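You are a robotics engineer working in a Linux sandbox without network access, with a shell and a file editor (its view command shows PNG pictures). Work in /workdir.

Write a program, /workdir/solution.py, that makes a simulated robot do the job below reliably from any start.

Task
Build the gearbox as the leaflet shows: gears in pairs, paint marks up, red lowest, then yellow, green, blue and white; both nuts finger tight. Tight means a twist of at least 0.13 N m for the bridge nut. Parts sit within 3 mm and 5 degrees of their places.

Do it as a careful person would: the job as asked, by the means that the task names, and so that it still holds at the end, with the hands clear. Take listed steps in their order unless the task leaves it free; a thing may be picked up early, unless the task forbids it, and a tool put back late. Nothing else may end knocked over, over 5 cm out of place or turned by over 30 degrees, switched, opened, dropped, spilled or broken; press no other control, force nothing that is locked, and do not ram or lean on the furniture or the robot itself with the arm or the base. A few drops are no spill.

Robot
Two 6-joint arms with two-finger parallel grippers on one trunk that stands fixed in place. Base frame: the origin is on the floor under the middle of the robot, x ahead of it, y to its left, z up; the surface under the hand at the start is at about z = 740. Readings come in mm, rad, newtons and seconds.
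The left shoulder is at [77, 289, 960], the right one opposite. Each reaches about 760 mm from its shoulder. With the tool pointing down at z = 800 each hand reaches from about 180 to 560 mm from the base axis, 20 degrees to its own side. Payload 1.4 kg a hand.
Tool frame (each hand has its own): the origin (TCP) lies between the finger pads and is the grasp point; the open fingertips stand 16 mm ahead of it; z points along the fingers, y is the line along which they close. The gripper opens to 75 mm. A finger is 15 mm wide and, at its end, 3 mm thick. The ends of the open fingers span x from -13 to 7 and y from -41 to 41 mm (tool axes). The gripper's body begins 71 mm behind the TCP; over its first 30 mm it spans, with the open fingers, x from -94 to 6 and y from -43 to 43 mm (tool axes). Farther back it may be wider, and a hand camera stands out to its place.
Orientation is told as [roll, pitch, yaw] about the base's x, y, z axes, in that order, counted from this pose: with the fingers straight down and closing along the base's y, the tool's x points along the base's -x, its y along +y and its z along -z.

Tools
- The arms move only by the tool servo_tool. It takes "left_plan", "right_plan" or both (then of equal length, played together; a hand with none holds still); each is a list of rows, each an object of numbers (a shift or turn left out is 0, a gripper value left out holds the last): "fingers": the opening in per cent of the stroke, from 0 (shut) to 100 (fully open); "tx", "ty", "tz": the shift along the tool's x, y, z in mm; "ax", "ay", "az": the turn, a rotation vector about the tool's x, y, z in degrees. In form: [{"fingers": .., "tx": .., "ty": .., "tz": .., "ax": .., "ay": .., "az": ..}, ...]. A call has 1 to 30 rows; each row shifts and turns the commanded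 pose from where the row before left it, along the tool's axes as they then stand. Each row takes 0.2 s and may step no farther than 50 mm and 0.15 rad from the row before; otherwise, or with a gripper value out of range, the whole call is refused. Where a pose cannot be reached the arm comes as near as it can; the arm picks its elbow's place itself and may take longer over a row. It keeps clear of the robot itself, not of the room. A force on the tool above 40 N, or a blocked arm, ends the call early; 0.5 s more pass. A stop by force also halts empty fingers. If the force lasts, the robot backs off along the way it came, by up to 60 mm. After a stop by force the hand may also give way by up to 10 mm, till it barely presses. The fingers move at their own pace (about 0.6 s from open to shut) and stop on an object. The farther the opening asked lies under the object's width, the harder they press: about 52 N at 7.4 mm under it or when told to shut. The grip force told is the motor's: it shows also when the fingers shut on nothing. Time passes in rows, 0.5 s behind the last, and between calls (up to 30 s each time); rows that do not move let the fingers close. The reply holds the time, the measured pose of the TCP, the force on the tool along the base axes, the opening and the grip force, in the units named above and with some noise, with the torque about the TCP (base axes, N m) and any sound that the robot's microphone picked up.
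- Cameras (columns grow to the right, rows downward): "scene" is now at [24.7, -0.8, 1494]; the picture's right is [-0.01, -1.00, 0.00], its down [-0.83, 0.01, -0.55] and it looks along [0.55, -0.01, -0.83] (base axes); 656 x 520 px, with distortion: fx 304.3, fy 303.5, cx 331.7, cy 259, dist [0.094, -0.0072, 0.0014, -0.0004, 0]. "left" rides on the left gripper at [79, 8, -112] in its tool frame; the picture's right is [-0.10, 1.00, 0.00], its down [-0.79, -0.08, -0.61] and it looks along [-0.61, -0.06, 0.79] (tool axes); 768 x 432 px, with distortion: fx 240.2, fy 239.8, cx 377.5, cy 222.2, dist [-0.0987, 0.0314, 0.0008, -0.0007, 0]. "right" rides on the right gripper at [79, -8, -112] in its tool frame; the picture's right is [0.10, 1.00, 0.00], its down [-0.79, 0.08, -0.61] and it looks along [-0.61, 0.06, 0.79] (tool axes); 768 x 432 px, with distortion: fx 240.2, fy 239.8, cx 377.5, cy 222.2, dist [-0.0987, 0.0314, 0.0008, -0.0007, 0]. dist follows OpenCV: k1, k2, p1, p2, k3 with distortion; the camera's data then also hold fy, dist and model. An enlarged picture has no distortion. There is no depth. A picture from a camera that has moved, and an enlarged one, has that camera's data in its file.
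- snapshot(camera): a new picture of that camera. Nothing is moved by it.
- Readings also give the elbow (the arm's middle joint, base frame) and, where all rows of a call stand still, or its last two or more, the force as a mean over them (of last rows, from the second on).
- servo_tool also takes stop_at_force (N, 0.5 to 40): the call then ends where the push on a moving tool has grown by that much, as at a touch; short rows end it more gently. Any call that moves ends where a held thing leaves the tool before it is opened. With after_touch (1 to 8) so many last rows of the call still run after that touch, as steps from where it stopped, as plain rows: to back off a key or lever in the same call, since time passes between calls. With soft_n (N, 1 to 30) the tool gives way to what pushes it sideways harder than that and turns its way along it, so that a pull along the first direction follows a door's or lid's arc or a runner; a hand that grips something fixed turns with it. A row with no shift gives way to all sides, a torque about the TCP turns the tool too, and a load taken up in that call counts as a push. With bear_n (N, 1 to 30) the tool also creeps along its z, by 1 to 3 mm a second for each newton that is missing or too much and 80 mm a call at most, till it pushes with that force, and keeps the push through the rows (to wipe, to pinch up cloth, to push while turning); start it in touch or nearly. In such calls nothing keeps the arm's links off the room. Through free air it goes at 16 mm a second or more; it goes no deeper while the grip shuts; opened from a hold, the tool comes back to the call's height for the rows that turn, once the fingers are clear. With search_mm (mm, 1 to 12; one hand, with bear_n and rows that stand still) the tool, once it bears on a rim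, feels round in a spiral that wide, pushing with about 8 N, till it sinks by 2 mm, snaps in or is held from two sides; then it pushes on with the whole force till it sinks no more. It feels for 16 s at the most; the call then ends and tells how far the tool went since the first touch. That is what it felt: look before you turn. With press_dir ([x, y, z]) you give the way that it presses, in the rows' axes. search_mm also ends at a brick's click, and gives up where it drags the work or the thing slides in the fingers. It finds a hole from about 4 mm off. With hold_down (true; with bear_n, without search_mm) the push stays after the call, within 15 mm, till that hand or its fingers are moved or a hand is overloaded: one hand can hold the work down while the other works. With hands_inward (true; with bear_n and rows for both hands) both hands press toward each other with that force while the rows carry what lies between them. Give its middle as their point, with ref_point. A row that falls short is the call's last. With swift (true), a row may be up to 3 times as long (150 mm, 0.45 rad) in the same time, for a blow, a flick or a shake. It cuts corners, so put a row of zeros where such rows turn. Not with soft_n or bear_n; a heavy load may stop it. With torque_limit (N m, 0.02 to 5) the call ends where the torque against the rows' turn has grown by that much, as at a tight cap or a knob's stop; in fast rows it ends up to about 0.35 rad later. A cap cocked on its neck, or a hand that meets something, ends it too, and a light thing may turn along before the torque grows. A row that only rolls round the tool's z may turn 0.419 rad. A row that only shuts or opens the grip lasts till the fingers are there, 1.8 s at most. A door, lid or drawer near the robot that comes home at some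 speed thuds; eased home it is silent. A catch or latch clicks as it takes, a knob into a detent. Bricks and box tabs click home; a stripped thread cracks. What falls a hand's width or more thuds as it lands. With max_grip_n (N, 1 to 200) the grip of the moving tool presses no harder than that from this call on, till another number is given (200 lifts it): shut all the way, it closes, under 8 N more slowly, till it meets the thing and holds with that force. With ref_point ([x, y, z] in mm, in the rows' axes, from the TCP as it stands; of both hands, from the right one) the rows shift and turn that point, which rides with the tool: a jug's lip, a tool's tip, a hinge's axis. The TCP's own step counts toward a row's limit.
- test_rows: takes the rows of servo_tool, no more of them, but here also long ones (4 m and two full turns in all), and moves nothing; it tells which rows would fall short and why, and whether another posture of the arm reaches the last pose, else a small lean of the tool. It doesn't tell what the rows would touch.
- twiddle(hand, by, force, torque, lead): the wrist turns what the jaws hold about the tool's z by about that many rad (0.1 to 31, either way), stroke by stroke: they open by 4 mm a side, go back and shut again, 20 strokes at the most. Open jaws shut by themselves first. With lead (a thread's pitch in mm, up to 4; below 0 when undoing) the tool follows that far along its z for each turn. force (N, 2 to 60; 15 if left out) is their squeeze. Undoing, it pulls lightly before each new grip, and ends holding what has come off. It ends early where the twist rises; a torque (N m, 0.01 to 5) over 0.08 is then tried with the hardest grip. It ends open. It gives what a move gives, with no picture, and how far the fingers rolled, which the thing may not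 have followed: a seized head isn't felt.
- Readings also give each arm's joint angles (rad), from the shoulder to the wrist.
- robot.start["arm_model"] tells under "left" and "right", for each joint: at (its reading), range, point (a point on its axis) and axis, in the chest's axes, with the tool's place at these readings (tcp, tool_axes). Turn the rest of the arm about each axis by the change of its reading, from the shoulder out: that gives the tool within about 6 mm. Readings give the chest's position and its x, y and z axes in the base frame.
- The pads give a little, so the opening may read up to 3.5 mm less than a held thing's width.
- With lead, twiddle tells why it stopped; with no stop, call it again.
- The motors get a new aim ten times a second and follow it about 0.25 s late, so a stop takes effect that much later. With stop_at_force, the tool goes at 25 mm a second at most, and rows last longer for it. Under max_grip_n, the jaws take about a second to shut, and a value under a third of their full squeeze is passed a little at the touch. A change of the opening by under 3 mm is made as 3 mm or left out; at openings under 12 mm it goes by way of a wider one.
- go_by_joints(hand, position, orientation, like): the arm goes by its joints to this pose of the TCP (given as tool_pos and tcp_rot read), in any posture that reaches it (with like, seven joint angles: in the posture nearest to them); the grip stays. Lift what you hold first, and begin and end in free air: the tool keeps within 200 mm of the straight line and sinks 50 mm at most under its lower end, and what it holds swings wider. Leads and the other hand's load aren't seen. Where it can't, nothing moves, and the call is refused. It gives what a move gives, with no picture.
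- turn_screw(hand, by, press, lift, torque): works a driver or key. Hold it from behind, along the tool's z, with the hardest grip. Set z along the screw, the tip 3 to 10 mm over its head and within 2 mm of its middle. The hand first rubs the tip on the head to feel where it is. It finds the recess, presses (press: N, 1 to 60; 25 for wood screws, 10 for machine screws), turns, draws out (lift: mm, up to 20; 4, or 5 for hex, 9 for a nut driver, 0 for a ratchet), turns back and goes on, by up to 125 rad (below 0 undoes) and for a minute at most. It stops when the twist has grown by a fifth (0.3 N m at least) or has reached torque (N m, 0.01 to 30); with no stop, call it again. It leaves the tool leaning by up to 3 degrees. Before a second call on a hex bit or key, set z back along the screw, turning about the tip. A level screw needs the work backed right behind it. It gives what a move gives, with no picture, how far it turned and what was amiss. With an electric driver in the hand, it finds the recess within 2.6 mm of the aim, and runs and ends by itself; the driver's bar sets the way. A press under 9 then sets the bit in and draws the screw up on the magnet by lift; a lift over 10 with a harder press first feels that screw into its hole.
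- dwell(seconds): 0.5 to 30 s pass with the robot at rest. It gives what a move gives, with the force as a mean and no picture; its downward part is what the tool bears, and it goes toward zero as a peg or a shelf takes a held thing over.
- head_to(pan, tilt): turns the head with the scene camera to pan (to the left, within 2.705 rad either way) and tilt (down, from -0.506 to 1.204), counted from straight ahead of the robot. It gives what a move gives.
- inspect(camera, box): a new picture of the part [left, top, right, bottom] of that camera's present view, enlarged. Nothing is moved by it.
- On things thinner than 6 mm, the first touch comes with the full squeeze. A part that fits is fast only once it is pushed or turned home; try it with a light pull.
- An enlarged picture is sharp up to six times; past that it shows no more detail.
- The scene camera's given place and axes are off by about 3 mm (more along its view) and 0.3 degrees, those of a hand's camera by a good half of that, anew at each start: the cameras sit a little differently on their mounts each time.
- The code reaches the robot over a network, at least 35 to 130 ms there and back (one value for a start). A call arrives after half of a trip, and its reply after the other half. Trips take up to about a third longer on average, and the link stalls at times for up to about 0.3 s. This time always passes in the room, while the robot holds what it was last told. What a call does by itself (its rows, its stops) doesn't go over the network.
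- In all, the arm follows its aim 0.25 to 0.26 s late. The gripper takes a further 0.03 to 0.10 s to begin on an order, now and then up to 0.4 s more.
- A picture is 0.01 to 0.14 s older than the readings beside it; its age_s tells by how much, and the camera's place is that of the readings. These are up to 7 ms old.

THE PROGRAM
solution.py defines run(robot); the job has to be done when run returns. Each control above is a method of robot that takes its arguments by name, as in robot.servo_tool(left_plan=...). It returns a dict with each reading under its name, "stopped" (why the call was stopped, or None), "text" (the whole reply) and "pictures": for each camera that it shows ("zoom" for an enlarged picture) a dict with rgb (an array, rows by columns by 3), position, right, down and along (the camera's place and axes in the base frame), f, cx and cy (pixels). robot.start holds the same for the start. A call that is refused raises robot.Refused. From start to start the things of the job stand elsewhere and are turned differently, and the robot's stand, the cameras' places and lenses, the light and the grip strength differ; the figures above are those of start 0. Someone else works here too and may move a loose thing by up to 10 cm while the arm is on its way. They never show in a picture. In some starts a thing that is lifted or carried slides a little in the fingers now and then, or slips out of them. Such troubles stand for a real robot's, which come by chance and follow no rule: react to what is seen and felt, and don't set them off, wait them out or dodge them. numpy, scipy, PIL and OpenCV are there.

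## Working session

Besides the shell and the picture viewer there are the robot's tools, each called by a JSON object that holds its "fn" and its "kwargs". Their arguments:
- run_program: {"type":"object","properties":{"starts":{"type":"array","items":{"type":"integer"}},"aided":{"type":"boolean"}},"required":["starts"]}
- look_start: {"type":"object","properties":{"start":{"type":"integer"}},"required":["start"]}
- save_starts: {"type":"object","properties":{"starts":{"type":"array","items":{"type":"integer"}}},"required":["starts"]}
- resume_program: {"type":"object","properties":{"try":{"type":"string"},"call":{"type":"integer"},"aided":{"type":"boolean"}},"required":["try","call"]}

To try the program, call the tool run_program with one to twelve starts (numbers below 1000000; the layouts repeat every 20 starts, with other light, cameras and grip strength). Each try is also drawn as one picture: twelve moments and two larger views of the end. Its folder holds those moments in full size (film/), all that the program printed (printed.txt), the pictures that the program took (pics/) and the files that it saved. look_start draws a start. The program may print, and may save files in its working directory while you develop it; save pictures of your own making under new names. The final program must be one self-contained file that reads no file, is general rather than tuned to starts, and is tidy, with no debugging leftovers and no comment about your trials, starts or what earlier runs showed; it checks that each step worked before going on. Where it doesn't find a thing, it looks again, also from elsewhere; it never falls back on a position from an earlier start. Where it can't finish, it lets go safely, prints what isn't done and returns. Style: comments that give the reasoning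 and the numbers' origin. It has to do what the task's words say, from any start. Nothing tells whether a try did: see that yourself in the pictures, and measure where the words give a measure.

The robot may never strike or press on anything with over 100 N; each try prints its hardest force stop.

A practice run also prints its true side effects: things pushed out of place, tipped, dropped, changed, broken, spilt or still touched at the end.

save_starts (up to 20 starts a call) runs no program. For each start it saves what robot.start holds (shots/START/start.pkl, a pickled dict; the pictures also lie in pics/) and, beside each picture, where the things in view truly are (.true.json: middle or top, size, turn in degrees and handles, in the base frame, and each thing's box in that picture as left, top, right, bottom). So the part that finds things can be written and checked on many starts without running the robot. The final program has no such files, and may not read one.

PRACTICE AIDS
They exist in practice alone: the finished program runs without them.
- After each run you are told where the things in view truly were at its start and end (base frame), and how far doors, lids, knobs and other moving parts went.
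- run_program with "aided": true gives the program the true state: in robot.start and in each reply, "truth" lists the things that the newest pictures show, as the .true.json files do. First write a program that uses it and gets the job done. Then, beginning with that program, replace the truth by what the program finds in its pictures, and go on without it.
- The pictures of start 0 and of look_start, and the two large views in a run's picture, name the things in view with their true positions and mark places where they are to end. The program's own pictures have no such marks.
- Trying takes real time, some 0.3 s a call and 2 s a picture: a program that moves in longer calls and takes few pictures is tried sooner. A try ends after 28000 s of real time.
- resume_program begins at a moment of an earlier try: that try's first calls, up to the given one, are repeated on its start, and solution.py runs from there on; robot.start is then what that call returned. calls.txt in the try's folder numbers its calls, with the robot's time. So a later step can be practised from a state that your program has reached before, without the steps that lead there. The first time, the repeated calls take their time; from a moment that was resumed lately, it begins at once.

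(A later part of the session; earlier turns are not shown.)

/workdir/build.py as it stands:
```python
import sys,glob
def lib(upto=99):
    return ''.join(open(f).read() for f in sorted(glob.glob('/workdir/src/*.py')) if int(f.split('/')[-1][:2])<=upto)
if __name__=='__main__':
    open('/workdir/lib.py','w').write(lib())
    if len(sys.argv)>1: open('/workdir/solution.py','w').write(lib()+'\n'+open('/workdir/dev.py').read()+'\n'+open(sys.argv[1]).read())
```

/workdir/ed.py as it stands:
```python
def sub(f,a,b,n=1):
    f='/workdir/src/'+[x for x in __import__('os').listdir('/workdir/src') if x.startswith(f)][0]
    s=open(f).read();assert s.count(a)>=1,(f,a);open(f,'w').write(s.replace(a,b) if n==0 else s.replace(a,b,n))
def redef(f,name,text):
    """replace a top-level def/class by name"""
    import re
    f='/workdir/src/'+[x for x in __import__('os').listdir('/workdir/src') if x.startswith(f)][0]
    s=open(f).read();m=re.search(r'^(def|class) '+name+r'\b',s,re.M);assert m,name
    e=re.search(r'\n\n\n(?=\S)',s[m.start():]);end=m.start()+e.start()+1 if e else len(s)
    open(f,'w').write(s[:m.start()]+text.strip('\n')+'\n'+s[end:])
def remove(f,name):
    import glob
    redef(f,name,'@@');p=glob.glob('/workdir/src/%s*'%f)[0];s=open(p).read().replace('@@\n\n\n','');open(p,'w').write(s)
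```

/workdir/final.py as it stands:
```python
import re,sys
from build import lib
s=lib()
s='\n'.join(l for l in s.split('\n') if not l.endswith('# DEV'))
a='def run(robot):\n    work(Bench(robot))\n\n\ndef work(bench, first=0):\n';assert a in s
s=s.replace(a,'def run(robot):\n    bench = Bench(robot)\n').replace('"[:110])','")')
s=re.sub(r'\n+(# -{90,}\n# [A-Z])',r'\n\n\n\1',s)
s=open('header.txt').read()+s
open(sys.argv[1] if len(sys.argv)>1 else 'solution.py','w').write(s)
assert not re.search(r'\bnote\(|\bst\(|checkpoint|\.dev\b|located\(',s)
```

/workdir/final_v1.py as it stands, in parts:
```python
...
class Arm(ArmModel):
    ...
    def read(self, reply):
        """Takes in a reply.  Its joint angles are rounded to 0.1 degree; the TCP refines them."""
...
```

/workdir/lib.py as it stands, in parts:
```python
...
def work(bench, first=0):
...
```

```bash
cd /workdir && sed -n 1480,1960p solution.py
```

```text
            yield tiles

    def overlook(self, point, least_lean=0.0, aside=0.0):
        """Points a hand at a point from over the gearbox's height, and returns its arm."""
        options, cylinders = [], self.cylinders()
        over = lambda R: (point + R[:, 2] * (STUD_TOP + HOVER - point[2]) / R[2, 2], R)
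        for lean, arm in product([lean for lean in LEANS if lean >= least_lean], self.arms):
            room, yaw = best_yaw(arm, yaws_round(arm.bearing_of(point) + aside),
                                 lambda yaw: [over(tool_axes(yaw, lean))], STROKE, cylinders, point)
            options.append((room - 10 * lean + 0.01 * arm.side * point[1], room, arm, over(tool_axes(yaw, lean))))
        _, room, arm, pose = max(options, key=lambda option: option[0])
        if room < 0:
            raise Trouble("no hand reaches a place to look from")
        self.travel(arm, *pose, opening=STROKE)
        return arm

    def locate(self, part, changed):
        """Looks closely for a part, which may lie any way, where the table has changed and where the
        part was last seen.  Its empty place has changed too, so the farthest area comes first."""
        was, found = part.last_seen, [(0.3, None)]
        changed = sorted(changed, key=lambda area: -norm(middle_of(area) - was)) + [area_round([was], 20)]
        others = np.array([other.pose.point(other.centre) for other in self.kit.parts if other.pose])
        for viewpoint, area in product(VIEWPOINTS, changed):
            arm = self.overlook(middle_of(area), *viewpoint)
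            x0, x1, y0, y1 = area_round([middle_of(area)], part.span + 20)
            view = arm.look(list(product((x0, x1, *area[:2]), (y0, y1, *area[2:]), (MAT, MAT + 40))))
            self.park(arm)
            for value, pose in search_fallen(part, view, area):      # it is hardly where another part is
                found.append((value * (1.0 if cdist([pose.point(part.centre)], others).min() > 10 else 0.6), pose))
            value, part.pose = max(found, key=lambda f: f[0])
            if value > 0.45:     # a part gives 0.4 to 0.7, other things under 0.35
                break
        if part.pose and part.stands():
            part.pose = Pose(at_height(part.pose.p, MAT + part.height), turn(yaw_of(part.pose.R) * UP))

    def find_base(self, marks, tiles):
        """Finds the base by its two bearings or shafts, and puts all that is on it there.  Nobody moves
        it by more than 100 mm, so a pair that is much farther from its last place is something else."""
        for (small, _), (large, _) in product(*(search(mark, tiles) for mark in marks)):
            near = not self.calibrated or norm(large.p - marks[1].pose.p) < 130
            if near and abs(norm((small.p - large.p)[:2]) - SHAFT_AT[THIN]) < 3:
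                R = line_through(small.p, large.p)
                for part in self.kit.parts:
                    if part.placed:
                        part.pose = Pose(at_height(large.p + part.station * R[:, 1], part.level), R, 3)
                return True
        return False

    def survey(self):
        """Makes sure that the base and the loose parts are where they were, for someone may move them,
        and looks for those that are not; a part that is not found has no pose.  The arms are parked."""
        marks = [shaft if shaft.placed else shaft.onto for shaft in self.kit.shafts]
        loose = [part for part in self.kit.order if not part.placed]
        tiles, looks = scene_tiles(self.robot, 1, 2), self.looks()
        adrift = not all(self.still_there(mark, tiles) for mark in marks)
        for part in loose:       # one that has fallen is found first, for it may hide the others
            if not self.still_there(part, tiles):
                part.forget()
                if self.calibrated and part.last_seen is not None:
                    self.locate(part, changes(self.reference, tiles))
        while (adrift or not all(part.pose for part in loose)) and (look := next(looks, None)):
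            adrift = adrift and not self.find_base(marks, look)
            for part in loose:
                if marks[0].pose and not part.pose:
                    part.pose = next((pose for pose, view in search(part, look) if self.in_sight(view, pose.p)), None)
        if not marks[0].pose:
            raise Trouble("the base is not to be found")
        if self.reference is None or all(part.pose for part in loose):
            self.reference = tiles

    # -- getting ready
    def prepare(self):
        """Finds the parts, and calibrates the arms."""
        self.arms = [Arm(self.robot, name) for name in ("left", "right")]
        for arm in self.arms:
            arm.anchor()
        self.survey()
        for part in self.kit.order:
            part.first_seen = part.pose.p if part.pose else None
        shots = [shot for arm in self.arms for shot in self.tour(arm)]
        miss = adjust_bundle(shots, *match_corners([view for _, _, view in shots]))
        if miss > 1.0:       # px; the corners themselves are good to about 0.15
            raise Trouble("the hand cameras' pictures do not agree on the arms' errors")
        self.level_frame(shots)
        self.calibrated = True

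    def tour(self, arm):
        """Takes an arm round its tour and returns its shots.  As yet the hand may be 20 mm from where
        it is reckoned, so the low poses are raised till they have ample room."""
        shots = []
        for p, R in (mirrored(arm, *pose) for pose in TOUR):
            while p[2] < 980 and clearance(arm, arm.poses_to(p, R, 20), STROKE, self.cylinders(), bend=0.3) < 30:
                p = p + 20 * UP
            arm.go(p, R, step=35)
            view = arm.look()
            shots.append((arm, arm.posture, view))
        self.park(arm)
        return shots

    def level_frame(self, shots):
        """Turns and shifts the arms' common frame, which the bundle adjustment leaves up to some degrees
        off, so that the gears lie where the survey has them: on a level mat."""
        for arm, posture, view in shots:
            (view.pos, view.R), view.hand = arm.camera_pose(posture), (*arm.tool_pose(posture), STROKE, None)
        # The TCP's readings are right to some millimetres, which is good enough to find the gears by.
        frame = rigid_fit([view.hand[0] for _, _, view in shots],
                          [arm.chain.pose(posture.q)[0] for arm, posture, _ in shots])
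        for spread in (7, 2):
            priors = {gear: Pose(gear.pose.p, shift=spread).seen_from(*frame) for gear in self.kit.gears if gear.pose}
            seen = cross_bearings(priors, [view for _, _, view in shots])
            frame = rigid_fit_of_most(list(seen.values()), [gear.pose.p for gear in seen])
        for arm in self.arms:
            arm.links = arm.links.moved(*frame)
            arm.moved_to(arm.posture.q)
            arm.goal = arm.p, arm.R


# ------------------------------------------------------------------------------------------------
# Taking hold of a part and bringing it somewhere.
# ------------------------------------------------------------------------------------------------
FINGER_CORNER = vec(7, 0, 16)       # the fingertips' lowest point when the tool leans forward
LEANS = (0.15, 0.25, 0.35, 0.45, 0.55, 0.65, 0.8)
HOVER = 35.0                        # from this high over its grip the camera sees a part well
ROOMY = 12.0                        # clearance beyond which nothing is gained


class Held:
    """A part in the fingers: its pose in the tool's axes, the fingers' gap, and the pose in which this
    hand can put it back, if it has one."""

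    def __init__(self, part, pose, gap, home=None):
        self.part, self.pose, self.gap, self.home = part, pose, gap, home

    def tool_for(self, point, R):
        """The tool pose, as near as may be to the axes R, that has the part upright at a point."""
        R = swing(R @ self.pose.axis, UP) @ R
        return point - R @ self.pose.p, R


def grip_pose(part, R, point):
    """Where the tool goes to take an upright part with its top at a point: the fingertips' corner as
    deep as the part allows, and up to 4 mm before its axis.  A nut's flats need all of that; on a
    round part it is less the more the tool leans, so that the pads meet it over their height."""
    before = 4.0 if part.kind == "nut" else min(4.0, 1.8 * abs(R[2, 2]) / (norm(R[:2, 2]) + 1e-6))
    return point - (part.depth - 0.3) * UP - R @ FINGER_CORNER + before * unit(R[:, 0] * [1, 1, 0]), R


def upright_grip(part, R):
    """A function of a part's pose that gives the grip with these axes, turned to a nut's flats."""
    to_flats = lambda pose: wrap(yaw_of(pose.R) - yaw_of(R), part.shape.period) if part.shape.period else 0
    return lambda pose: grip_pose(part, turn(to_flats(pose) * UP) @ R, pose.p)


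def best_yaw(arm, yaws, poses_at, gap, cylinders, sight=None):
    """The first of these yaws at which the poses leave ample room, else the roomiest.  From the
    first pose, no post may stand between the camera and the point in `sight`."""
    best = (-np.inf, yaws[0])
    for yaw in yaws:
        poses = poses_at(yaw)
        room = min(clearance(arm, poses, gap, cylinders), ROOMY)
        if sight is not None:
            eye = poses[0][0] + poses[0][1] @ arm.mount[0]
            tall = cylinders[(cylinders[:, 3] > SHOULDER) & (np.linalg.norm(cylinders[:, :2] - sight[:2], axis=1) > 20)]
            room -= 8 * (distance(spheres_along(eye, sight, 15), tall) < 0)
        best = max(best, (room, yaw), key=lambda b: b[0])
        if room == ROOMY:
            break
    return best


def yaws_round(yaw, part=None):
    """Yaws to try, the nearest to this one first.  A nut can only be taken by its flats."""
    if part is None or not part.shape.period:
        return yaw + np.array(sorted(np.arange(-5, 6) * 0.25, key=abs))
    first = wrap(yaw_of(part.pose.R) - yaw, part.shape.period)
    return yaw + np.array(sorted(first + part.shape.period * np.arange(-1, 2), key=abs))


def column(pose, heights, way=UP):
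    """A tool pose raised by these heights, square to its closing line, so that the fingers pass freely."""
    p, R = pose
    return [(p + height * unit(way - (way @ R[:, 1]) * R[:, 1]), R) for height in heights]


def approach(arm, part, lean, others, target=None, heights=(HOVER, 15, 0)):
    """The room that an arm has, and the tool's axes, for taking an upright part where it stands, or
    for holding it at these heights over a target."""
    point, gap = (part.pose.p, part.width + 16) if target is None else (target, part.width + 10)
    room, yaw = best_yaw(arm, yaws_round(arm.bearing_of(point), part if target is None else None),
                         lambda yaw: column(grip_pose(part, tool_axes(yaw, lean), point), heights),
                         gap, others, at_height(point, BEARING_TOP))
    return room, tool_axes(yaw, lean)


def plan(bench, part, target, heights):
    """An arm, and the tool's axes for taking a part and for holding it at these heights over a
    target.  Both have the same lean, the least that reaches, so that the part stays upright."""
    options, others = [], bench.cylinders(part)
    for lean, arm in product(LEANS, bench.arms):
        room, R = approach(arm, part, lean, others, target, heights)
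        if room >= 0:
            room_to_take, R_pick = approach(arm, part, lean, others)
            room = min(room, room_to_take)
        if room >= 0:
            options.append((room - 10 * lean, arm, R_pick, R))
        if room > 6:
            break
    if not options:
        raise Trouble(f"no hand has room and reach for the {part.name}")
    return max(options, key=lambda option: option[0])[1:]


def observe_held(arm, part, pose, swings):
    """Where a held part is.  The ends of a long one are looked at one by one, the nearer first; that
    leaves its tilt unsure by `play`."""
    ends, play = [(part.shape, np.zeros(3), np.eye(3))], 0.03
    if part.kind == "bridge":
        ends, play = [(BRIDGE_END, vec(0, y, 0), turn(np.pi * (y > 0) * UP)) for y in STUD_AT.values()], 0.01
        ends.sort(key=lambda end: pose.point(end[1]) @ arm.R[:, 2])
    elif part.kind == "shaft":
        ends.append((shaft_foot_shape(part.bore), -SHAFT_LENGTH * UP, np.eye(3)))
    supports = []
    for shape, origin, R in ends:
        pose = observe(arm, shape, pose.at(origin, R), np.outer(swings, arm.R[:, 1]))[0].at(-origin @ R, R.T)
        supports.append(pose.support)
        pose, swings = pose.loosened(0.15, play), (0,)
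    # The bridge's far end is the harder to see.
    pose.support = min(supports[0], 2 * supports[1]) if part.kind == "bridge" else np.mean(supports)
    return pose


def check_hold(arm):
    """Measures how the part lies in the fingers: it may have slid, or swung about the closing line.
    A wider search finds more edges by chance, so it has to fit the better by 0.1."""
    held, arm.held = arm.held, None          # it does not hide itself
    part, tries = held.part, []
    for slide, swings in ((1.0, (0,)), (4.0, (0, -0.15, 0.15, -0.3, 0.3)), (8.0, (0, -0.2, 0.2, -0.45, 0.45))):
        prior = Pose(held.pose.point(part.middle), held.pose.R, (slide, 1.0, slide), 0.012, 0.02)
        prior.cov[4, 4] += (0.03 * slide) ** 2
        pose = observe_held(arm, part, prior.at(-part.middle).moved(arm.p, arm.R), swings)
        tries.append((pose.support - 0.1 * len(tries), pose.seen_from(arm.p, arm.R)))
        if pose.support > 0.5:
            break
    arm.held, (_, pose) = held, max(tries, key=lambda option: option[0])
    if pose.support < 0.25:
        raise Trouble(f"the {part.name} does not lie in the fingers as it should")
    held.pose = pose


def as_gripped(part, pose):
    """The pose (tool axes) that the pads bring a part into: its flanks flat on them, and midway."""
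    period = np.pi if part.shape.period > np.pi else part.shape.period
    closing = pose.R[1]                      # the closing line in the part's axes
    angle = np.arctan2(closing[1], closing[0])
    if period:                               # a bar's flanks face its x, a nut's corners do
        angle -= wrap(angle - (period < np.pi) * period / 2, period)
    pose = pose.at(part.middle).moved(np.zeros(3), np.eye(3))
    pose.R = swing(pose.R @ heading(angle), vec(0, 1, 0)) @ pose.R
    pose.p[1] = 0
    return pose.at(-part.middle)


def close_on(arm, part, width):
    arm.set_fingers(0)
    if not width - 4 < arm.gap < width + 2:      # the pads give a little
        raise Trouble(f"the fingers did not get hold of the {part.name}")


def ways_up(arm, heights):
    """Points at these heights over a hand's goal, then the same nearer to its shoulder.  A stretched arm
    must not rise straight: the friction of its joints would read as over 40 N on the tool."""
    p, backs = arm.goal[0], (15, 30) if arm.posture.q[2] < 0.63 else (0, 25)
    return [p + height * UP - back * heading(arm.bearing_of(p)) for back in backs for height in heights]


def pick(bench, arm, part, grip, lift, width=None, opening=None):
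    """Looks at a part from close by, takes it and lifts it; `grip` gives the tool's pose for it."""
    width = width or part.width
    opening = opening or min(width + 16, STROKE)
    bench.travel(arm, *column(grip(part.pose), [HOVER])[0], opening=opening)
    tilt, enough = (0.012, 0.4) if part.stands() else (0.03, 0.25)
    prior = Pose(part.pose.p, part.pose.R, (5, 5, 2.4), tilt, 0.04)
    poses = column(grip(sight(arm, part, prior, enough=enough)), (10, 0))
    if clearance(arm, poses, opening, bench.cylinders(part), bend=0.55) < -4:
        raise Trouble(f"the hand has no room to take the {part.name} where it now is")
    p, R = poses[1]
    arm.go(*poses[0], step=8, learn=0.6)
    arm.go(p, step=4)
    if arm.p[2] > p[2] + 1:
        arm.go(p - 0.5 * UP, learn=0.6)
    if arm.p[2] > p[2] + 0.6 * part.depth:
        raise Trouble(f"the fingers do not get down beside the {part.name}")
    close_on(arm, part, width)
    pose = part.pose.seen_from(p, R) if part.overturned() else as_gripped(part, part.pose.seen_from(arm.p, arm.R))
    arm.held, arm.posture.load = Held(part, pose, arm.gap, pose.moved(p, R)), part.mass
    arm.go(ways_up(arm, [lift])[0], step=8, learn=0.3)
    if not part.overturned():
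        check_hold(arm)


def vantage(bench, arm, point, R, sights):
    """The tool pose, as near as may be to that which holds the part at this point, from which the
    camera sees all of the points in `sights` past the part."""
    lens, (shift, axes) = copy(arm.lens), arm.true_mount()
    ahead, aside = unit(-R[:, 0] * [1, 1, 0]), R[:, 1]
    steps = np.array(list(product(range(-100, 101, 10), range(-100, 101, 10), range(0, 81, 10))), float)
    for step in steps[np.argsort(np.linalg.norm(steps, axis=1), kind="stable")]:
        p, R = arm.held.tool_for(point + step @ [ahead, aside, UP], R)
        lens.pos, lens.R, lens.hand = p + R @ shift, R @ axes, (p, R, arm.gap, arm.held)
        if (lens.inside(lens.project(sights), 15).all() and not behind_hand(lens, sights).any()
                and clearance(arm, [(p, R)], arm.gap, *bench.around(arm)) > 8):
            return p, R
    raise Trouble(f"the camera cannot see past the {arm.held.part.name}")


def misses(arm):
    """How far the held part's leads are from where the last move was to bring them."""
    leads = arm.held.pose.point(arm.held.part.leads)
    return arm.p + leads @ arm.R.T - arm.goal[0] - leads @ arm.goal[1].T


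def line_up(arm, point, R, high, low):
    """Brings the held part upright over a point.  Each move lands about half a millimetre off at
    random, so it tries till one lands well, a little lower each time, which keeps the joints'
    friction as it will be on the way down."""
    for height in np.linspace(high, low, 7):
        arm.go(*arm.held.tool_for(point + height * UP, R), step=8, learn=0.6)
        off = np.linalg.norm(misses(arm)[:, :2], axis=1).max()
        if off < 0.7:
            break


def lower(arm, point, R, step):
    """Takes the held part down to a point; returns by how much it stayed above it."""
    arm.go(*arm.held.tool_for(point, R), step=step)
    return misses(arm)[:, 2].max()


def feel(arm, radius):
    """Takes a part that bears on a rim round a spiral, so that it finds its way in."""
    (p, R), t = arm.goal, np.linspace(0, 1, 24)
    arm.follow([(p + offset, R) for offset in (*(radius * np.sqrt(t)[:, None] * heading(6 * np.pi * t)), 0)])


def release(arm, rise, way=UP):
    """Opens the fingers a little, and takes the hand up and away."""
    arm.held, arm.posture.load = None, 0.0
    arm.set_fingers(arm.gap + 11)
    arm.go(*arm.goal)
    arm.go(*column(arm.goal, [rise], way)[0], step=12)


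def free_spots(bench, part):
    """Where the part's top would be on those spots that have room for it: a shaft's in its cup, the
    others' between two places where rings have stood, which is sure to be on the mat."""
    if part.kind == "shaft":
        return [part.first_seen]
    others, cloud = bench.cylinders(part), points_of(part.blocks)
    spots = [ring.first_seen for ring in bench.kit.rings if ring.first_seen is not None]
    points = [at_height((a + b) / 2, MAT + part.height) for a, b in combinations_with_replacement(spots, 2)]
    return [point for point in points if distance(placed(cloud, point, np.eye(3)), others) > 12]


def set_down(bench, arm, pose):
    """Brings the held part to rest in a pose on the mat, or a shaft in its cup."""
    R = pose.R @ arm.held.pose.R.T
    p = pose.p - R @ arm.held.pose.p
    bench.travel(arm, p + HOVER * UP, R)
    arm.go(p + 6 * UP, step=6)
    arm.go(p - 1.5 * UP, step=2)
    if misses(arm)[:, 2].max() > 10:
        feel(arm, 5)
    arm.held.part.pose = pose
    release(arm, HOVER)


def stand_up(bench, arm, point, R):
    """Stands the held part at a point, with the tool's axes as near as may be to R."""
    set_down(bench, arm, Pose(point, arm.held.tool_for(point, R)[1] @ arm.held.pose.R))


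def put_back(bench, arm):
    """Puts a held part where this hand took it from, or else on a free spot."""
    if arm.held.home:
        return set_down(bench, arm, arm.held.home)
    part, lean = arm.held.part, np.arccos(-arm.held.pose.axis[2])
    for point in free_spots(bench, part):
        room, R = approach(arm, part, lean, bench.cylinders(part), point)
        if room > 6:
            return stand_up(bench, arm, point, R)
    raise Trouble(f"there is no spot to put the {part.name} down")


# ------------------------------------------------------------------------------------------------
# Taking up a part that has fallen.  One that leans is taken by its top as it is.  One that lies on
# its side or its face is taken round the waist, and handed to the other hand with its top first.
# Grips are told here as the tool's pose in the part's own frame.
# ------------------------------------------------------------------------------------------------
PAD = vec(1, 0, 11)                  # the middle of the pads' ends, in the tool's axes
# Where the waists are: a nut's is its flange, and a shaft stays level in the pads well off its middle.
WAISTS = {"shaft": np.arange(-3, 4) * 19 - SHAFT_LENGTH / 2, "ring": [-6.0], "gear": [-13.0], "nut": [-12.0]}
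# Over the gearbox both wrists have the most freedom when the part's top points across the robot,
# level or a little up, and straight across or a little toward it: these two angles.
MEETING, MEETING_ANGLES = vec(450, 0, 1020), ((0.0, 0.0), (0.0, 0.5), (0.45, 0.5))
SPINS = np.arange(24) * np.pi / 12


def fixed(grip):
    """The function that gives the tool's pose for a grip from the part's pose."""
    return lambda pose: (pose.point(grip[0]), pose.R @ grip[1])


def top_grips(part, lean):
    return [grip_pose(part, tool_axes(spin, lean), np.zeros(3)) for spin in SPINS[::4 if part.kind == "nut" else 1]]


def waist_grips(part):
    """The width that the fingers meet, and the grips.  The pads bite into a gear as far as its pitch
    circle; of one that is too wide they take the wall, with the tip of one finger in the bore."""
    outer = part.teeth - 0.8 if part.kind == "gear" else part.blocks[0, 1]
    width, waists, shifts = 2 * outer, WAISTS[part.kind], [0.0]
    if width > STROKE - 3:
        width, waists = outer - part.bore + 2, [-18.0]
        shifts = np.outer((1, -1), vec(0, (outer + part.bore - 2) / 2, 0))
    axes = [tool_axes(spin, lean) for spin, lean in product(SPINS, np.pi + 0.15 * np.arange(-13, 14))]
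    return width, [(waist * UP - R @ (PAD + shift), R) for R, waist, shift in product(axes, waists, shifts)]


def ranked(arm, pose, grips, width, others):
    """Those grips that an arm has reach and room for, with a merit for room and an easy posture."""
    options, gap = [], min(width + 16, STROKE)
    for grip in grips:
        p, R = fixed(grip)(pose)
        strain = norm(turn_of(R @ tool_axes(arm.bearing_of(p), 0.3).T))
        if R[2, 2] < -0.65 and strain < 1.9 and placed(hand_spheres(round(gap), arm.side), p, R)[:, 2].min() > MAT:
            room = min(clearance(arm, column((p, R), (HOVER, 15, 0)), gap, others), ROOMY)
            options += [(room - 4 * strain, grip)] if room > 0 else []
    return options


def hands_apart(giver, taker, part, given, width, taken):
    """How near the hands come to each other, and to the taker's line of sight, with these two grips."""
    giving, eye = placed(hand_spheres(round(width), giver.side), *given), taken[0] + taken[1] @ taker.mount[0]
    hand, sight_line = hand_spheres(round(part.width + 12), taker.side), spheres_along(eye + HOVER * UP, 15 * UP, 5)
    taking = np.vstack([*(placed(hand, *pose) for pose in column(taken, (0, 20))), sight_line])
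    return (cdist(giving[:, :3], taking[:, :3]) - giving[:, 3:] - taking[:, 3]).min()


def retreat(pose, axis):
    """A giver's way from its grip: back from the part, and then away from the other hand."""
    p, R = pose
    return [(p - 45 * R[:, 2], R), (p - 45 * R[:, 2] - 50 * axis, R)]


def meetings(bench, giver, taker, part, given, width, lean):
    """The part's poses in the air at which the taker can get it by its top, each with that grip; the
    ones come first that keep the hands apart and the joints from their limits."""
    others, options = bench.cylinders(part), []
    tops = [(hands_apart(giver, taker, part, given, width, top), top) for top in top_grips(part, lean)]
    for (rise, back), spin in product(MEETING_ANGLES, SPINS):
        axis = vec(-np.sin(back), taker.side * np.cos(back), np.tan(rise))
        pose = Pose(MEETING, swing(UP, unit(axis)) @ turn(spin * UP))
        giving = fixed(given)(pose)
        ease = giver.ease(*giving)
        if ease > 0 and clearance(giver, [giving, *retreat(giving, pose.axis)], width, others) > 10:
            for apart, top in tops:
                poses = column(fixed(top)(pose), (0, 2 * HOVER), pose.axis)
                least = min(ease, *(taker.ease(*end) for end in poses)) if apart > 0 else 0
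                if least > 0 and clearance(taker, poses, STROKE, others) > 10:
                    options.append((min(apart, 8) + 15 * min(least, 0.4), pose, top))
    return [option[1:] for option in sorted(options, key=lambda option: -option[0])]


def take_over(giver, taker, part, top):
    """Has the taker, which is lined up before the part, take it from the giver."""
    # Each arm errs in its own way, and the part may have swung between the giver's pads.
    waist, known = (PAD - giver.held.pose.p) @ giver.held.pose.R, giver.held.pose.moved(giver.p, giver.R)
    prior = Pose(known.point(waist), known.R, 4, 0.05, 0.1).at(-waist)
    pose = sight(taker, part, prior, part.shape, np.outer((0, 0.12, -0.12), giver.R[:, 1]))
    for height, step in ((10, 8), (0, 4)):
        taker.go(*column(fixed(top)(pose), [height], pose.axis)[0], step=step, learn=0.6)
```

```bash
cd /workdir && sed -n 1960,2434p solution.py
```

```text
        taker.go(*column(fixed(top)(pose), [height], pose.axis)[0], step=step, learn=0.6)
    close_on(taker, part, part.width)
    taker.held, giver.held = Held(part, as_gripped(part, pose.seen_from(taker.p, taker.R)), taker.gap), None
    # The weight is shifted before the giver opens, or the soft arms would jump.
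    for arm, load in ((taker, part.mass), (giver, 0.0)):
        arm.posture.load = load
        arm.go(*arm.goal)


def hand_over(bench, giver, taker, part, given, width, options):
    """Takes a part by its waist, and passes it to the taker at the first meeting that is to be reached."""
    pick(bench, giver, part, fixed(given), 45, width)
    for pose, top in options[:6]:
        with suppress(Trouble):
            far, near = column(fixed(top)(pose), (2 * HOVER, HOVER), pose.axis)
            ways = (route(giver, *fixed(given)(pose), width, *bench.around(giver)),
                    route(taker, *far, STROKE, bench.cylinders(part), EMPTY))
            break
    else:
        raise Trouble(f"the hands find no way to pass the {part.name} over")
    giver.follow(ways[0], learn=0.6)
    taker.follow(ways[1], part.width + 12, learn=0.6)
    try:
        taker.go(*near, step=10, learn=0.6)
        take_over(giver, taker, part, top)
    except Trouble:
        if not taker.held:
            taker.set_fingers(part.width + 12)
            taker.go(*far, step=10)
        raise
    giver.set_fingers(width + 24)
    for back in retreat(giver.goal, pose.axis):
        giver.go(*back, step=8)
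    bench.park(giver)
    check_hold(taker)


def take_leaning(bench, part, holds):
    others = bench.cylinders(part)
    options = [(merit - 5 * lean, arm, grip, R) for arm in bench.arms for lean, R in holds[arm]
               for merit, grip in ranked(arm, part.pose, top_grips(part, lean), part.width, others)]
    if options:
        _, arm, grip, R = max(options, key=lambda option: option[0])
        pick(bench, arm, part, fixed(grip), 45)
        return arm, R


def take_overturned(bench, part, holds):
    others, (width, grips), options = bench.cylinders(part), waist_grips(part), []
    # Either end of a ring or a shaft may serve as its top.
    poses = [part.pose, part.pose.at(2 * part.centre, turn(vec(np.pi, 0, 0)))][:1 + (part.kind in ("ring", "shaft"))]
    for pose, (giver, taker) in product(poses, (bench.arms, bench.arms[::-1])):
        for merit, (p, R) in ranked(giver, pose, grips, width, others) if holds[taker] else ():
            # A hand that comes from the underside leaves the more room for the other.
            merit += 6 * R[2, 2] - 0.1 * abs((p + R @ PAD - part.centre)[2])
            options.append((merit, pose, giver, taker, (p, R)))
    for _, pose, giver, taker, grip in sorted(options, key=lambda option: -option[0])[:12]:
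        lean, R = min(holds[taker], key=lambda hold: abs(hold[0] - 0.55))
        if found := meetings(bench, giver, taker, part, grip, width, lean):
            part.pose = pose
            hand_over(bench, giver, taker, part, grip, width, found)
            return taker, R


def fetch(bench, part, target, heights, lift):
    """Gets a part into a hand that can hold it upright at these heights over a target.  Returns the arm
    and its axes for that."""
    if part.stands():
        arm, R_pick, R = plan(bench, part, target, heights)
        pick(bench, arm, part, upright_grip(part, R_pick), lift)
        return arm, R
    # Each arm's leans that have room at the target, with its axes there.
    holds = {arm: [(lean, R) for lean in LEANS
                   for room, R in [approach(arm, part, lean, bench.cylinders(part), target, heights)] if room >= 0]
             for arm in bench.arms}
    if taken := (take_overturned if part.overturned() else take_leaning)(bench, part, holds):
        return taken
    raise Trouble(f"no hand has room and reach for the {part.name} as it lies")


# ------------------------------------------------------------------------------------------------
# The leaflet's steps.  Each returns the arm that did it, with its hand just over the part.
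# ------------------------------------------------------------------------------------------------
def sight_fixed(arm, part, shape=None):
    """Measures a part of the gearbox anew: the base is loose, and each arm errs in its own way."""
    prior = Pose(at_height(part.pose.p, part.level), shift=(3.5, 3.5, 1), tilt=0.008)
    return sight(arm, part, prior, shape, enough=0.4)


def halo(point, radius):
    return point + radius * heading(np.arange(8) * np.pi / 4)


def nudges(R, steps=(0, 0, 2, -2, 3.5)):
    """Offsets toward the camera for one go after another: it errs most along its line of sight."""
    return np.outer(steps, unit(R[:, 0] * [1, 1, 0]))


def set_shaft(bench, shaft):
    """Stands a shaft in its bearing, 25 mm deep."""
    over = lambda height: shaft.onto.pose.p + (SHAFT_LENGTH + height) * UP
    arm, R = fetch(bench, shaft, over(0), (35, 0, -26), lift=45)
    for nudge in nudges(R):
        bench.travel(arm, *arm.held.tool_for(over(38), R))
        sight_fixed(arm, shaft.onto)
        check_hold(arm)
        line_up(arm, over(0) + nudge, R, 12, 5)
        if lower(arm, over(-13) + nudge, R, 3) < 8:
            break
        arm.go(*arm.held.tool_for(over(38), R), step=8)
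        check_hold(arm)
    else:
        raise Trouble(f"the {shaft.name} does not enter its bearing")
    lower(arm, over(-25), R, 4)
    release(arm, 50)
    return arm


def thread_ring(bench, ring):
    """Puts a collar, gear or sleeve onto its shaft."""
    shaft = ring.onto
    # Heights of the ring's top over the shaft's: where it clears the studs, and where it is let go
    # to slide the rest of the way, since the gripper's body would come down on the shafts and posts.
    high, low = ring.height + 22, max(ring.level + 1 - SHAFT_TOP, -50)
    arm, R = fetch(bench, ring, shaft.pose.p, (high, 0, low), lift=25)
    for nudge in nudges(R):
        bench.travel(arm, *vantage(bench, arm, shaft.pose.p + high * UP, R, halo(shaft.pose.p, shaft.bore + 4)))
        top = sight_fixed(arm, shaft).p
        check_hold(arm)
        arm.go(*arm.held.tool_for(top + (high - 4) * UP, R), step=15, learn=0.6)
        line_up(arm, top + nudge, R, ring.height + 11, ring.height + 4)
        if lower(arm, top + nudge + max(low, ring.height - 18) * UP, R, 3) < 11:
            break
        arm.go(*arm.held.tool_for(top + high * UP, R), step=8)
    else:
        raise Trouble(f"the {ring.name} does not go onto its shaft")
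    lower(arm, top + low * UP, R, 8)
    release(arm, ring.height + 12 - low)
    return arm


def shift_top(bench, sleeve, shift):
    """Takes a sleeve's shaft by its top, and moves that by so much."""
    shaft = sleeve.onto
    arm, _, R = plan(bench, sleeve, shaft.pose.p, (HOVER, 0))
    bench.travel(arm, *grip_pose(sleeve, R, shaft.pose.p + HOVER * UP), opening=shaft.width + 16)
    p, R = grip_pose(sleeve, R, sight_fixed(arm, shaft).p)
    arm.go(p, step=5, learn=0.6)
    close_on(arm, shaft, shaft.width)
    # The soft arm has to be sent well beyond before the gears slide; the pads give by half a millimetre.
    start, way = arm.p, unit(shift)
    for beyond in range(0, 21, 2):
        arm.go(p + shift + beyond * way)
        if (arm.p - start) @ way > norm(shift) + 0.5:
            break
    arm.go(p + shift - 2 * UP)       # eases off, without lifting the shaft
    release(arm, HOVER)
    bench.park(arm)


def straighten_shafts(bench):
    """Brings the shafts' tops into line with the studs.  The gears' friction keeps a shaft askew once
    it has been pushed, and the bridge's bushes catch it only from 2.7 mm off."""
    for _ in range(4):
        arm = bench.overlook(bench.seat(bench.kit.bridge).point(BRIDGE_MIDDLE))
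        small, large = (sight_fixed(arm, stud).p for stud in bench.kit.studs)
        shifts = {}
        for sleeve in bench.kit.rings[-2:]:
            share = (sleeve.station - STUD_AT[THICK]) / (STUD_AT[THIN] - STUD_AT[THICK])
            shifts[sleeve] = at_height(large + share * (small - large) - sight_fixed(arm, sleeve.onto).p, 0)
        bench.park(arm)
        sleeve = max(shifts, key=lambda sleeve: norm(shifts[sleeve]))
        if norm(shifts[sleeve]) < 1.6:
            break
        shift_top(bench, sleeve, shifts[sleeve])


def bar_grip(pose, way, lean, skew=0.0):
    """Where the tool goes to take the bridge across its middle, facing its small bush (way 1) or
    its large one (-1).  The jaws turn it into line with a hand that comes askew."""
    x, y, _ = way * pose.R[:, 1]
    R = swing(UP, pose.axis) @ tool_axes(np.arctan2(y, x) + skew, lean)
    return pose.point(BRIDGE_MIDDLE - 10.7 * UP) - R @ FINGER_CORNER, R


def skew_opening(skew):
    """The pads touch the bridge over 18 mm; 5 mm are left free on each side."""
    return (BRIDGE_SIZE[0] + 18 * abs(np.sin(skew))) / np.cos(skew) + 10


def plan_bridge(bench, seat):
    """An arm and a grip that reach both the bridge and its seat, with as little skew as will do."""
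    bridge, options = bench.kit.bridge, []
    others = bench.cylinders(bridge)
    for arm, lean in product(bench.arms, (0.65, 0.75, 0.8)):
        # The hand comes from its own side; the wrist cannot turn it round.
        way = 1 if arm.side * seat.R[1, 1] < 0 else -1
        if clearance(arm, column(bar_grip(seat, way, lean), (50, 0)), 54, others) < 0:
            continue
        for skew in np.arange(-0.45, 0.46, 0.075):
            turned = bridge.pose.at(BRIDGE_MIDDLE)
            turned.R = turn(skew * UP) @ turned.R
            swept = placed(points_of(bridge.blocks), turned.point(-BRIDGE_MIDDLE), turned.R)
            poses = column(bar_grip(bridge.pose, way, lean, skew), (HOVER, 15, 0))
            room = min(ROOMY, distance(swept, others), clearance(arm, poses, skew_opening(skew), others, bend=0.65))
            options.append((room - 20 * abs(skew) - 3 * lean, room, arm, way, lean, skew))
    if not options or max(option[1] for option in options) < 0:
        raise Trouble("no hand has room and reach for the bridge")
    return max((option for option in options if option[1] >= 0), key=lambda option: option[0])[2:]


def lower_bridge(arm, seat, offset):
    """Takes the bridge down toward its seat; returns at what height over it the higher end is seen."""
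    lower(arm, seat.p + offset, seat.R @ arm.held.pose.R.T, 3)
    check_hold(arm)
    leads = arm.held.part.leads
    return np.max((arm.held.pose.moved(arm.p, arm.R).point(leads) - seat.point(leads))[:, 2])


def set_bridge(bench, bridge):
    """Lays the bridge over the studs and shafts."""
    straighten_shafts(bench)
    seat, rise = bench.seat(bridge), STUD_TOP - SHOULDER
    arm, way, lean, skew = plan_bridge(bench, seat)
    pick(bench, arm, bridge, lambda pose: bar_grip(pose, way, lean, skew), 35, opening=skew_opening(skew))
    axes = lambda: seat.R @ arm.held.pose.R.T
    for nudge in nudges(axes(), (0.6, 1.1, 0, 1.6, -0.6)):
        tips = np.vstack([halo(stud.pose.p, 10) for stud in bench.kit.studs])
        bench.travel(arm, *vantage(bench, arm, seat.p + (rise + 18) * UP, axes(), tips))
        for stud in bench.kit.studs:
            sight_fixed(arm, stud)
        seat = bench.seat(bridge)
        check_hold(arm)
        arm.go(*arm.held.tool_for(seat.p + (rise + 16) * UP, axes()), step=15, learn=0.6)
        line_up(arm, seat.p + nudge, axes(), rise + 11, rise + 4)
        # It has to pass the tips of the studs and then of the shafts freely.  Lower down it may bind;
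        # the soft arm pushes with some 0.3 N for each mm that it is sent under the seat.
        if lower_bridge(arm, seat, nudge + (rise - 10) * UP) < rise - 4:
            height = lower_bridge(arm, seat, -3 * UP)
            if height > SHAFT_TOP - SHOULDER - 4:
                raise Trouble("the bridge rests on a shaft's top")
            if height < 2.5 or any(lower_bridge(arm, seat, -depth * UP) < 2.5 for depth in (15, 28)):
                break
        arm.go(*arm.held.tool_for(seat.p + (rise + 18) * UP, axes()), step=5)
    else:
        raise Trouble("the bridge does not go onto its seat")
    arm.go(*arm.held.tool_for(seat.p, axes()), step=5)
    release(arm, HOVER)
    return arm


# ------------------------------------------------------------------------------------------------
# The nuts.  At the studs' height the wrist cannot point straight down, which twiddle would need, so
# the leaning hand swings round the stud, a third of a turn at a time.
# ------------------------------------------------------------------------------------------------
SWING = 2 * np.pi / 3 + 0.1      # with a little to spare, so that each stroke finds a pair of flats
NUT_TRAVEL = 9.0                 # from where the threads meet to the bridge
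# Stops on torque count what lies beyond the joints' friction.  0.13 N m is asked; the jaws would be
# wedged open by the nut's corners at about 0.6.
TOUCH_TORQUE, TIGHT_TORQUE = 0.15, 0.35


def plan_strokes(bench, nut):
    """An arm, the least lean at which it can swing round a stud, and the yaw where a swing begins."""
    others, yaws = bench.cylinders(nut), np.arange(-2.2, 2.21, 0.1)
    span = int(np.ceil(SWING / 0.1)) + 3
    for lean, arm in product(LEANS, bench.arms):
        free = [clearance(arm, column(grip_pose(nut, tool_axes(yaw, lean), nut.onto.pose.p), (25, -3)),
                          nut.width + 10, others) > 2 for yaw in yaws]
        middles = yaws[np.convolve(free, np.ones(span), "same") == span]
        if len(middles):
            return arm, lean, np.median(middles) + SWING / 2
    raise Trouble("no hand can swing round the stud")


def pass_over(bench, nut, taker, lean):
    """Stands a nut on a spot where the taker reaches it, near the middle, so that the other hand does too."""
    others = bench.cylinders(nut)
    for point in sorted(free_spots(bench, nut), key=lambda point: abs(point[1])):
        if approach(taker, nut, lean, others, point)[0] > 6:
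            arm, R = fetch(bench, nut, point, (HOVER, 0), lift=25)
            stand_up(bench, arm, point, R)
            return bench.park(arm)
    raise Trouble(f"there is no spot to pass the {nut.name} over")


def start_nut(bench, nut):
    """Puts a nut on the tip of its stud, which goes 6 mm into it before the threads meet."""
    stud, (arm, lean, yaw) = nut.onto, plan_strokes(bench, nut)
    if not nut.stands() or approach(arm, nut, lean, bench.cylinders(nut))[0] < 0:
        pass_over(bench, nut, arm, lean)
    room, R_pick = approach(arm, nut, lean, bench.cylinders(nut))
    if room < 0:
        raise Trouble(f"the {arm.name} hand has no room to take the {nut.name}")
    pick(bench, arm, nut, upright_grip(nut, R_pick), lift=25)
    R = tool_axes(yaw - 0.1, lean)
    for nudge in nudges(R, (0.7, 0.7, 1.7, -0.3, 2.7)):      # the fit puts a stud's tip 0.7 mm too far off
        bench.travel(arm, *vantage(bench, arm, stud.pose.p + 25 * UP, R, halo(stud.pose.p, 8)))
        top = sight_fixed(arm, stud, STUD_TIP).p
        check_hold(arm)
        arm.go(*arm.held.tool_for(top + 25 * UP, R), step=15, learn=0.6)
        line_up(arm, top + nudge + NUT_HEIGHT * UP, R, 9, 3)
        if lower(arm, top + nudge + 4 * UP, R, 2) > 4.5:
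            feel(arm, 2)
        check_hold(arm)
        pose = arm.held.pose.moved(arm.p, arm.R)
        if pose.p[2] < top[2] + NUT_HEIGHT - 4 and pose.axis[2] > np.cos(0.1):
            break
        arm.go(*arm.held.tool_for(top + 25 * UP, R), step=5)
    else:
        raise Trouble(f"the {nut.name} does not go onto its stud")
    release(arm, 20)
    return arm


def stroke(arm, nut, lean, last, torque, pace):
    """Turns the gripped nut clockwise to this yaw of the hand, at `pace` rad a row, bearing down a
    little.  Returns how far the hand got, and whether the torque stopped it."""
    first = yaw_of(arm.goal[1])
    count = min(int((first - last) / pace) + 1, 24)          # one call: each has its own zero torque
    turns = min(first - last, count * pace) * np.arange(1, count + 1) / count
    stopped = False
    try:
        arm.follow([grip_pose(nut, tool_axes(first - angle, lean), nut.pose.p - (1 + PITCH * angle / (2 * np.pi)) * UP)
                    for angle in turns], torque_limit=torque)
    except Trouble as trouble:
        stopped = "torque" in str(trouble)
    angle = first - yaw_of(arm.R)
    nut.pose = Pose(nut.pose.p - PITCH * angle / (2 * np.pi) * UP, turn(-angle * UP) @ nut.pose.R)
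    return angle, stopped


def regrip(arm, nut, lean, yaw):
    """Swings the open hand back round a nut on its stud to this yaw, and takes it by the next flats."""
    def swing_back():
        first, last = yaw_of(arm.goal[1]), yaw - (yaw - yaw_of(nut.pose.R)) % nut.shape.period
        arm.follow([grip_pose(nut, tool_axes(first + t * (last - first), lean), nut.pose.p)
                    for t in eased(int(abs(last - first) / 0.12) + 1)], learn=0.5)

    swing_back()
    p, _ = grip_pose(nut, arm.goal[1], sight(arm, nut, Pose(nut.pose.p, nut.pose.R, 1.5, 0.03, 0.1)).p)
    if abs(wrap(yaw_of(nut.pose.R) - yaw_of(arm.R), nut.shape.period)) > 0.12:
        swing_back()
    else:
        arm.goal = p, arm.goal[1]
    arm.settle(2)
    close_on(arm, nut, nut.width + 0.7)      # the pads may meet the flats a little askew


def tighten(bench, nut):
    """Screws a nut down its stud, and tightens it."""
    arm, lean, yaw = plan_strokes(bench, nut)
    R = tool_axes(yaw - 0.5, lean)
    bench.travel(arm, *grip_pose(nut, R, nut.pose.p + 20 * UP), opening=nut.width + 10)
    arm.go(*grip_pose(nut, R, sight(arm, nut, Pose(nut.pose.p, nut.pose.R, 2.5, 0.02, 0.1)).p), step=5, learn=0.6)
    # The way down takes 18 strokes.  Once the nut has touched, slow strokes tighten it, till one is
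    # stopped by the torque after hardly more than the pads' and the wrist's give.
    seat, touched = bench.seat(nut).p[2], False
    for _ in range(36):
        regrip(arm, nut, lean, yaw)
        slow = touched and nut.pose.p[2] < seat + 3
        angle, stopped = stroke(arm, nut, lean, yaw - SWING, *((TIGHT_TORQUE, 0.03) if slow else (TOUCH_TORQUE, 0.1)))
        arm.set_fingers(nut.width + 10)
        if slow and stopped and angle < 0.6:
            break
        touched = slow or stopped
    else:
        raise Trouble(f"the {nut.name} does not get tight")
    arm.go(arm.goal[0] + HOVER * UP, step=10)
    bench.park(arm)


# ------------------------------------------------------------------------------------------------
# The job, with its checks, and what is done when a step goes wrong.
# ------------------------------------------------------------------------------------------------
STEPS = {"shaft": set_shaft, "ring": thread_ring, "gear": thread_ring, "bridge": set_bridge, "nut": start_nut}
ATTEMPTS = 6


def check_place(bench, arm, part):
    """Makes sure by sight that a part sits in its place; a nut may be anywhere on the thread."""
    part.forget()
    seat, is_nut = bench.seat(part), part.kind == "nut"
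    play, spins = (NUT_TRAVEL / 2, np.arange(-2, 4) * np.pi / 18) if is_nut else (0.0, [0.0])
    prior = Pose(seat.p + play * UP, seat.R, (2, 2, 1.5 + play / 2), 0.015, 0.5 if is_nut else 0.02)
    pose = sight(arm, part, prior, part.seated, np.outer(spins, UP), 0.25 if part in bench.kit.rings else 0.5)
    if abs(pose.p[2] - prior.p[2]) > 3 + play:
        raise Trouble(f"the {part.name} does not sit down in its place")
    part.placed = True


def build(bench, part):
    if not part.placed:
        bench.survey()
        if not part.pose:
            raise Trouble(f"the {part.name} is not to be found")
        arm = STEPS[part.kind](bench, part)
        check_place(bench, arm, part)
        bench.park(arm)
    if part.kind == "nut":
        tighten(bench, part)


def holds(arm):
    """Whether a hand still has its part: the fingers shut further once that is gone."""
    arm.rest()
    if arm.held and arm.gap < arm.held.gap - 4:
        arm.held, arm.posture.load = None, 0.0
    return arm.held is not None


def withdraw(bench, arm):
    """Gets a hand out of the work, and what it still holds back to where it was taken."""
    empty = not holds(arm)
    arm.goal, arm.bias = (arm.p, arm.R), np.zeros(6)     # a touch may have falsified the bias
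    if empty:
        if norm(arm.p - arm.parking[0]) < 40:
            return arm.anchor()
        arm.set_fingers(arm.gap + 10)
    ways = ways_up(arm, range(25, 151, 25))
    arm.go(next((p for p in ways if clearance(arm, [(p, arm.R)], arm.gap, *bench.around(arm), bend=0.5) > 8),
                ways[0]), step=8)
    if not empty:
        put_back(bench, arm)
    bench.park(arm)


def recover(bench, part):
    """Clears the hands away after a trouble.  A part that was lost near its place may have got there;
    else it has to be found anew."""
    place = bench.seat(part).point(part.middle) if bench.calibrated else None
    look = (bench.calibrated and not any(map(holds, bench.arms))
            and (not part.pose or any(norm((arm.p - place)[:2]) < 80 for arm in bench.arms)))
    for arm in bench.arms:
        withdraw(bench, arm)
    if look or not part.placed:
        part.forget()
    if look:
        arm = bench.overlook(place)
        with suppress(Trouble):
            check_place(bench, arm, part)
        bench.park(arm)


def let_go(bench, arm):
    """Leaves the work for good.  What cannot be put back is lowered till it rests on something."""
    with suppress(Trouble):
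        withdraw(bench, arm)
    if arm.held:
        with suppress(Trouble):
            while arm.p[2] < arm.goal[0][2] + 6 and arm.goal[0][2] > MAT:
                arm.go(arm.goal[0] - 8 * UP, step=4)
        with suppress(Trouble):
            release(arm, HOVER)


def run(robot):
    bench = Bench(robot)
    for index, part in enumerate(bench.kit.order):
        for attempt in range(ATTEMPTS):
            try:
                if attempt:
                    recover(bench, part)
                if not bench.calibrated:
                    bench.prepare()
                build(bench, part)
                break
            except Trouble as trouble:
                print(f"{part.name}: {trouble}")
        else:
            for arm in bench.arms:
                let_go(bench, arm)
            print("Not done:", ", ".join(part.name for part in bench.kit.order[index:]))
            return
    print("The gearbox is built, and both nuts are tight.")
```

```bash
cd /workdir && python3 - <<'E'
s=open('final.py').read()
old="s=re.sub(r'\\n+(# -{90,}\\n# [A-Z])',r'\\n\\n\\n\\1',s)\n"
assert old in s
new='''s=re.sub(r'(^[^#\\n].*)\\n+(# -{90,}\\n# [A-Z])',r'\\1\\n\\n\\n\\2',s,flags=re.M)
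s=re.sub(r'(^    .*)\\n\\n(?=[A-Za-z@#])',r'\\1\\n\\n\\n',s,flags=re.M)
'''
open('final.py','w').write(s.replace(old,new))
from ed import sub
import glob
print(sorted(glob.glob('src/*')))
E
grep -n "except Trouble as trouble" src/*; python3 final.py /tmp/t.py && diff final_v1.py /tmp/t.py; python3 -c "import pycodestyle" ; python3 -c "import pyflakes"
```

```text
['src/10_geometry.py', 'src/20_kinematics.py', 'src/25_arm.py', 'src/27_motion.py', 'src/30_calibration.py', 'src/40_fitting.py', 'src/45_parts.py', 'src/50_survey.py', 'src/52_fallen.py', 'src/55_room.py', 'src/60_bench.py', 'src/65_handling.py', 'src/67_righting.py', 'src/70_steps.py', 'src/75_nuts.py', 'src/90_job.py']
src/75_nuts.py:79:    except Trouble as trouble:
src/90_job.py:105:            except Trouble as trouble:
223a224
> 
287,288d287
< 
< 
1176,1177d1174
< 
< 
1381,1382d1377
< 
< Traceback (most recent call last):
  File "<string>", line 1, in <module>
    import pycodestyle
ModuleNotFoundError: No module named 'pycodestyle'
Traceback (most recent call last):
  File "<string>", line 1, in <module>
    import pyflakes
ModuleNotFoundError: No module named 'pyflakes'
```

```bash
cd /workdir && python3 - <<'E'
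from ed import sub
sub('90','            except Trouble as trouble:\n','            except (Trouble, robot.Refused, np.linalg.LinAlgError) as trouble:\n')
E
sed -n 88,125p src/90_job.py; python3 final.py && cp solution.py final_v2.py && diff final_v1.py solution.py; python3 -c "
import ast,solution
print(max(len(l) for l in open('solution.py')))"; grep -n -A3 -B3 '^# Moving an arm' solution.py
```

```text
def run(robot):
    work(Bench(robot))


def work(bench, first=0):
    for index, part in enumerate(bench.kit.order):
        if index < first: continue  # DEV
        for attempt in range(ATTEMPTS):
            note('==', index, part.name, '%.0f' % time.process_time())  # DEV
            checkpoint(bench, 'cp')  # DEV
            try:
                if attempt:
                    recover(bench, part)
                if not bench.calibrated:
                    bench.prepare()
                build(bench, part)
                break
            except (Trouble, robot.Refused, np.linalg.LinAlgError) as trouble:
                note('TROUBLE', trouble, [(arm.p, arm.gap) for arm in bench.arms], part.pose and part.pose.p)  # DEV
                print(f"{part.name}: {trouble}"[:110])
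        else:
            for arm in bench.arms:
                let_go(bench, arm)
            print("Not done:", ", ".join(part.name for part in bench.kit.order[index:]))
            return
    print("The gearbox is built, and both nuts are tight.")
223a224
> 
287,288d287
< 
< 
1176,1177d1174
< 
< 
1381,1382d1377
< 
< 
2427c2422
<             except Trouble as trouble:
---
>             except (Trouble, robot.Refused, np.linalg.LinAlgError) as trouble:
121
284-
285-
286-# ------------------------------------------------------------------------------------------------
287:# Moving an arm to true poses.
288-# ------------------------------------------------------------------------------------------------
289-# How far each motor's aim must lead for the joint to slip, from hysteresis loops of small steps.
290-STICTION = vec(0.0035, 0.010, 0.006, 0.005, 0.004, 0.004)
```

```bash
cd /workdir && python3 - <<'E'
from ed import sub
sub('90','def work(bench, first=0):\n','def work(bench, first=0):\n    robot = bench.robot  # DEV\n')
E
python3 final.py && cmp solution.py final_v2.py && tail -22 solution.py
```

```text
            release(arm, HOVER)


def run(robot):
    bench = Bench(robot)
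    for index, part in enumerate(bench.kit.order):
        for attempt in range(ATTEMPTS):
            try:
                if attempt:
                    recover(bench, part)
                if not bench.calibrated:
                    bench.prepare()
                build(bench, part)
                break
            except (Trouble, robot.Refused, np.linalg.LinAlgError) as trouble:
                print(f"{part.name}: {trouble}")
        else:
            for arm in bench.arms:
                let_go(bench, arm)
            print("Not done:", ", ".join(part.name for part in bench.kit.order[index:]))
            return
    print("The gearbox is built, and both nuts are tight.")
```

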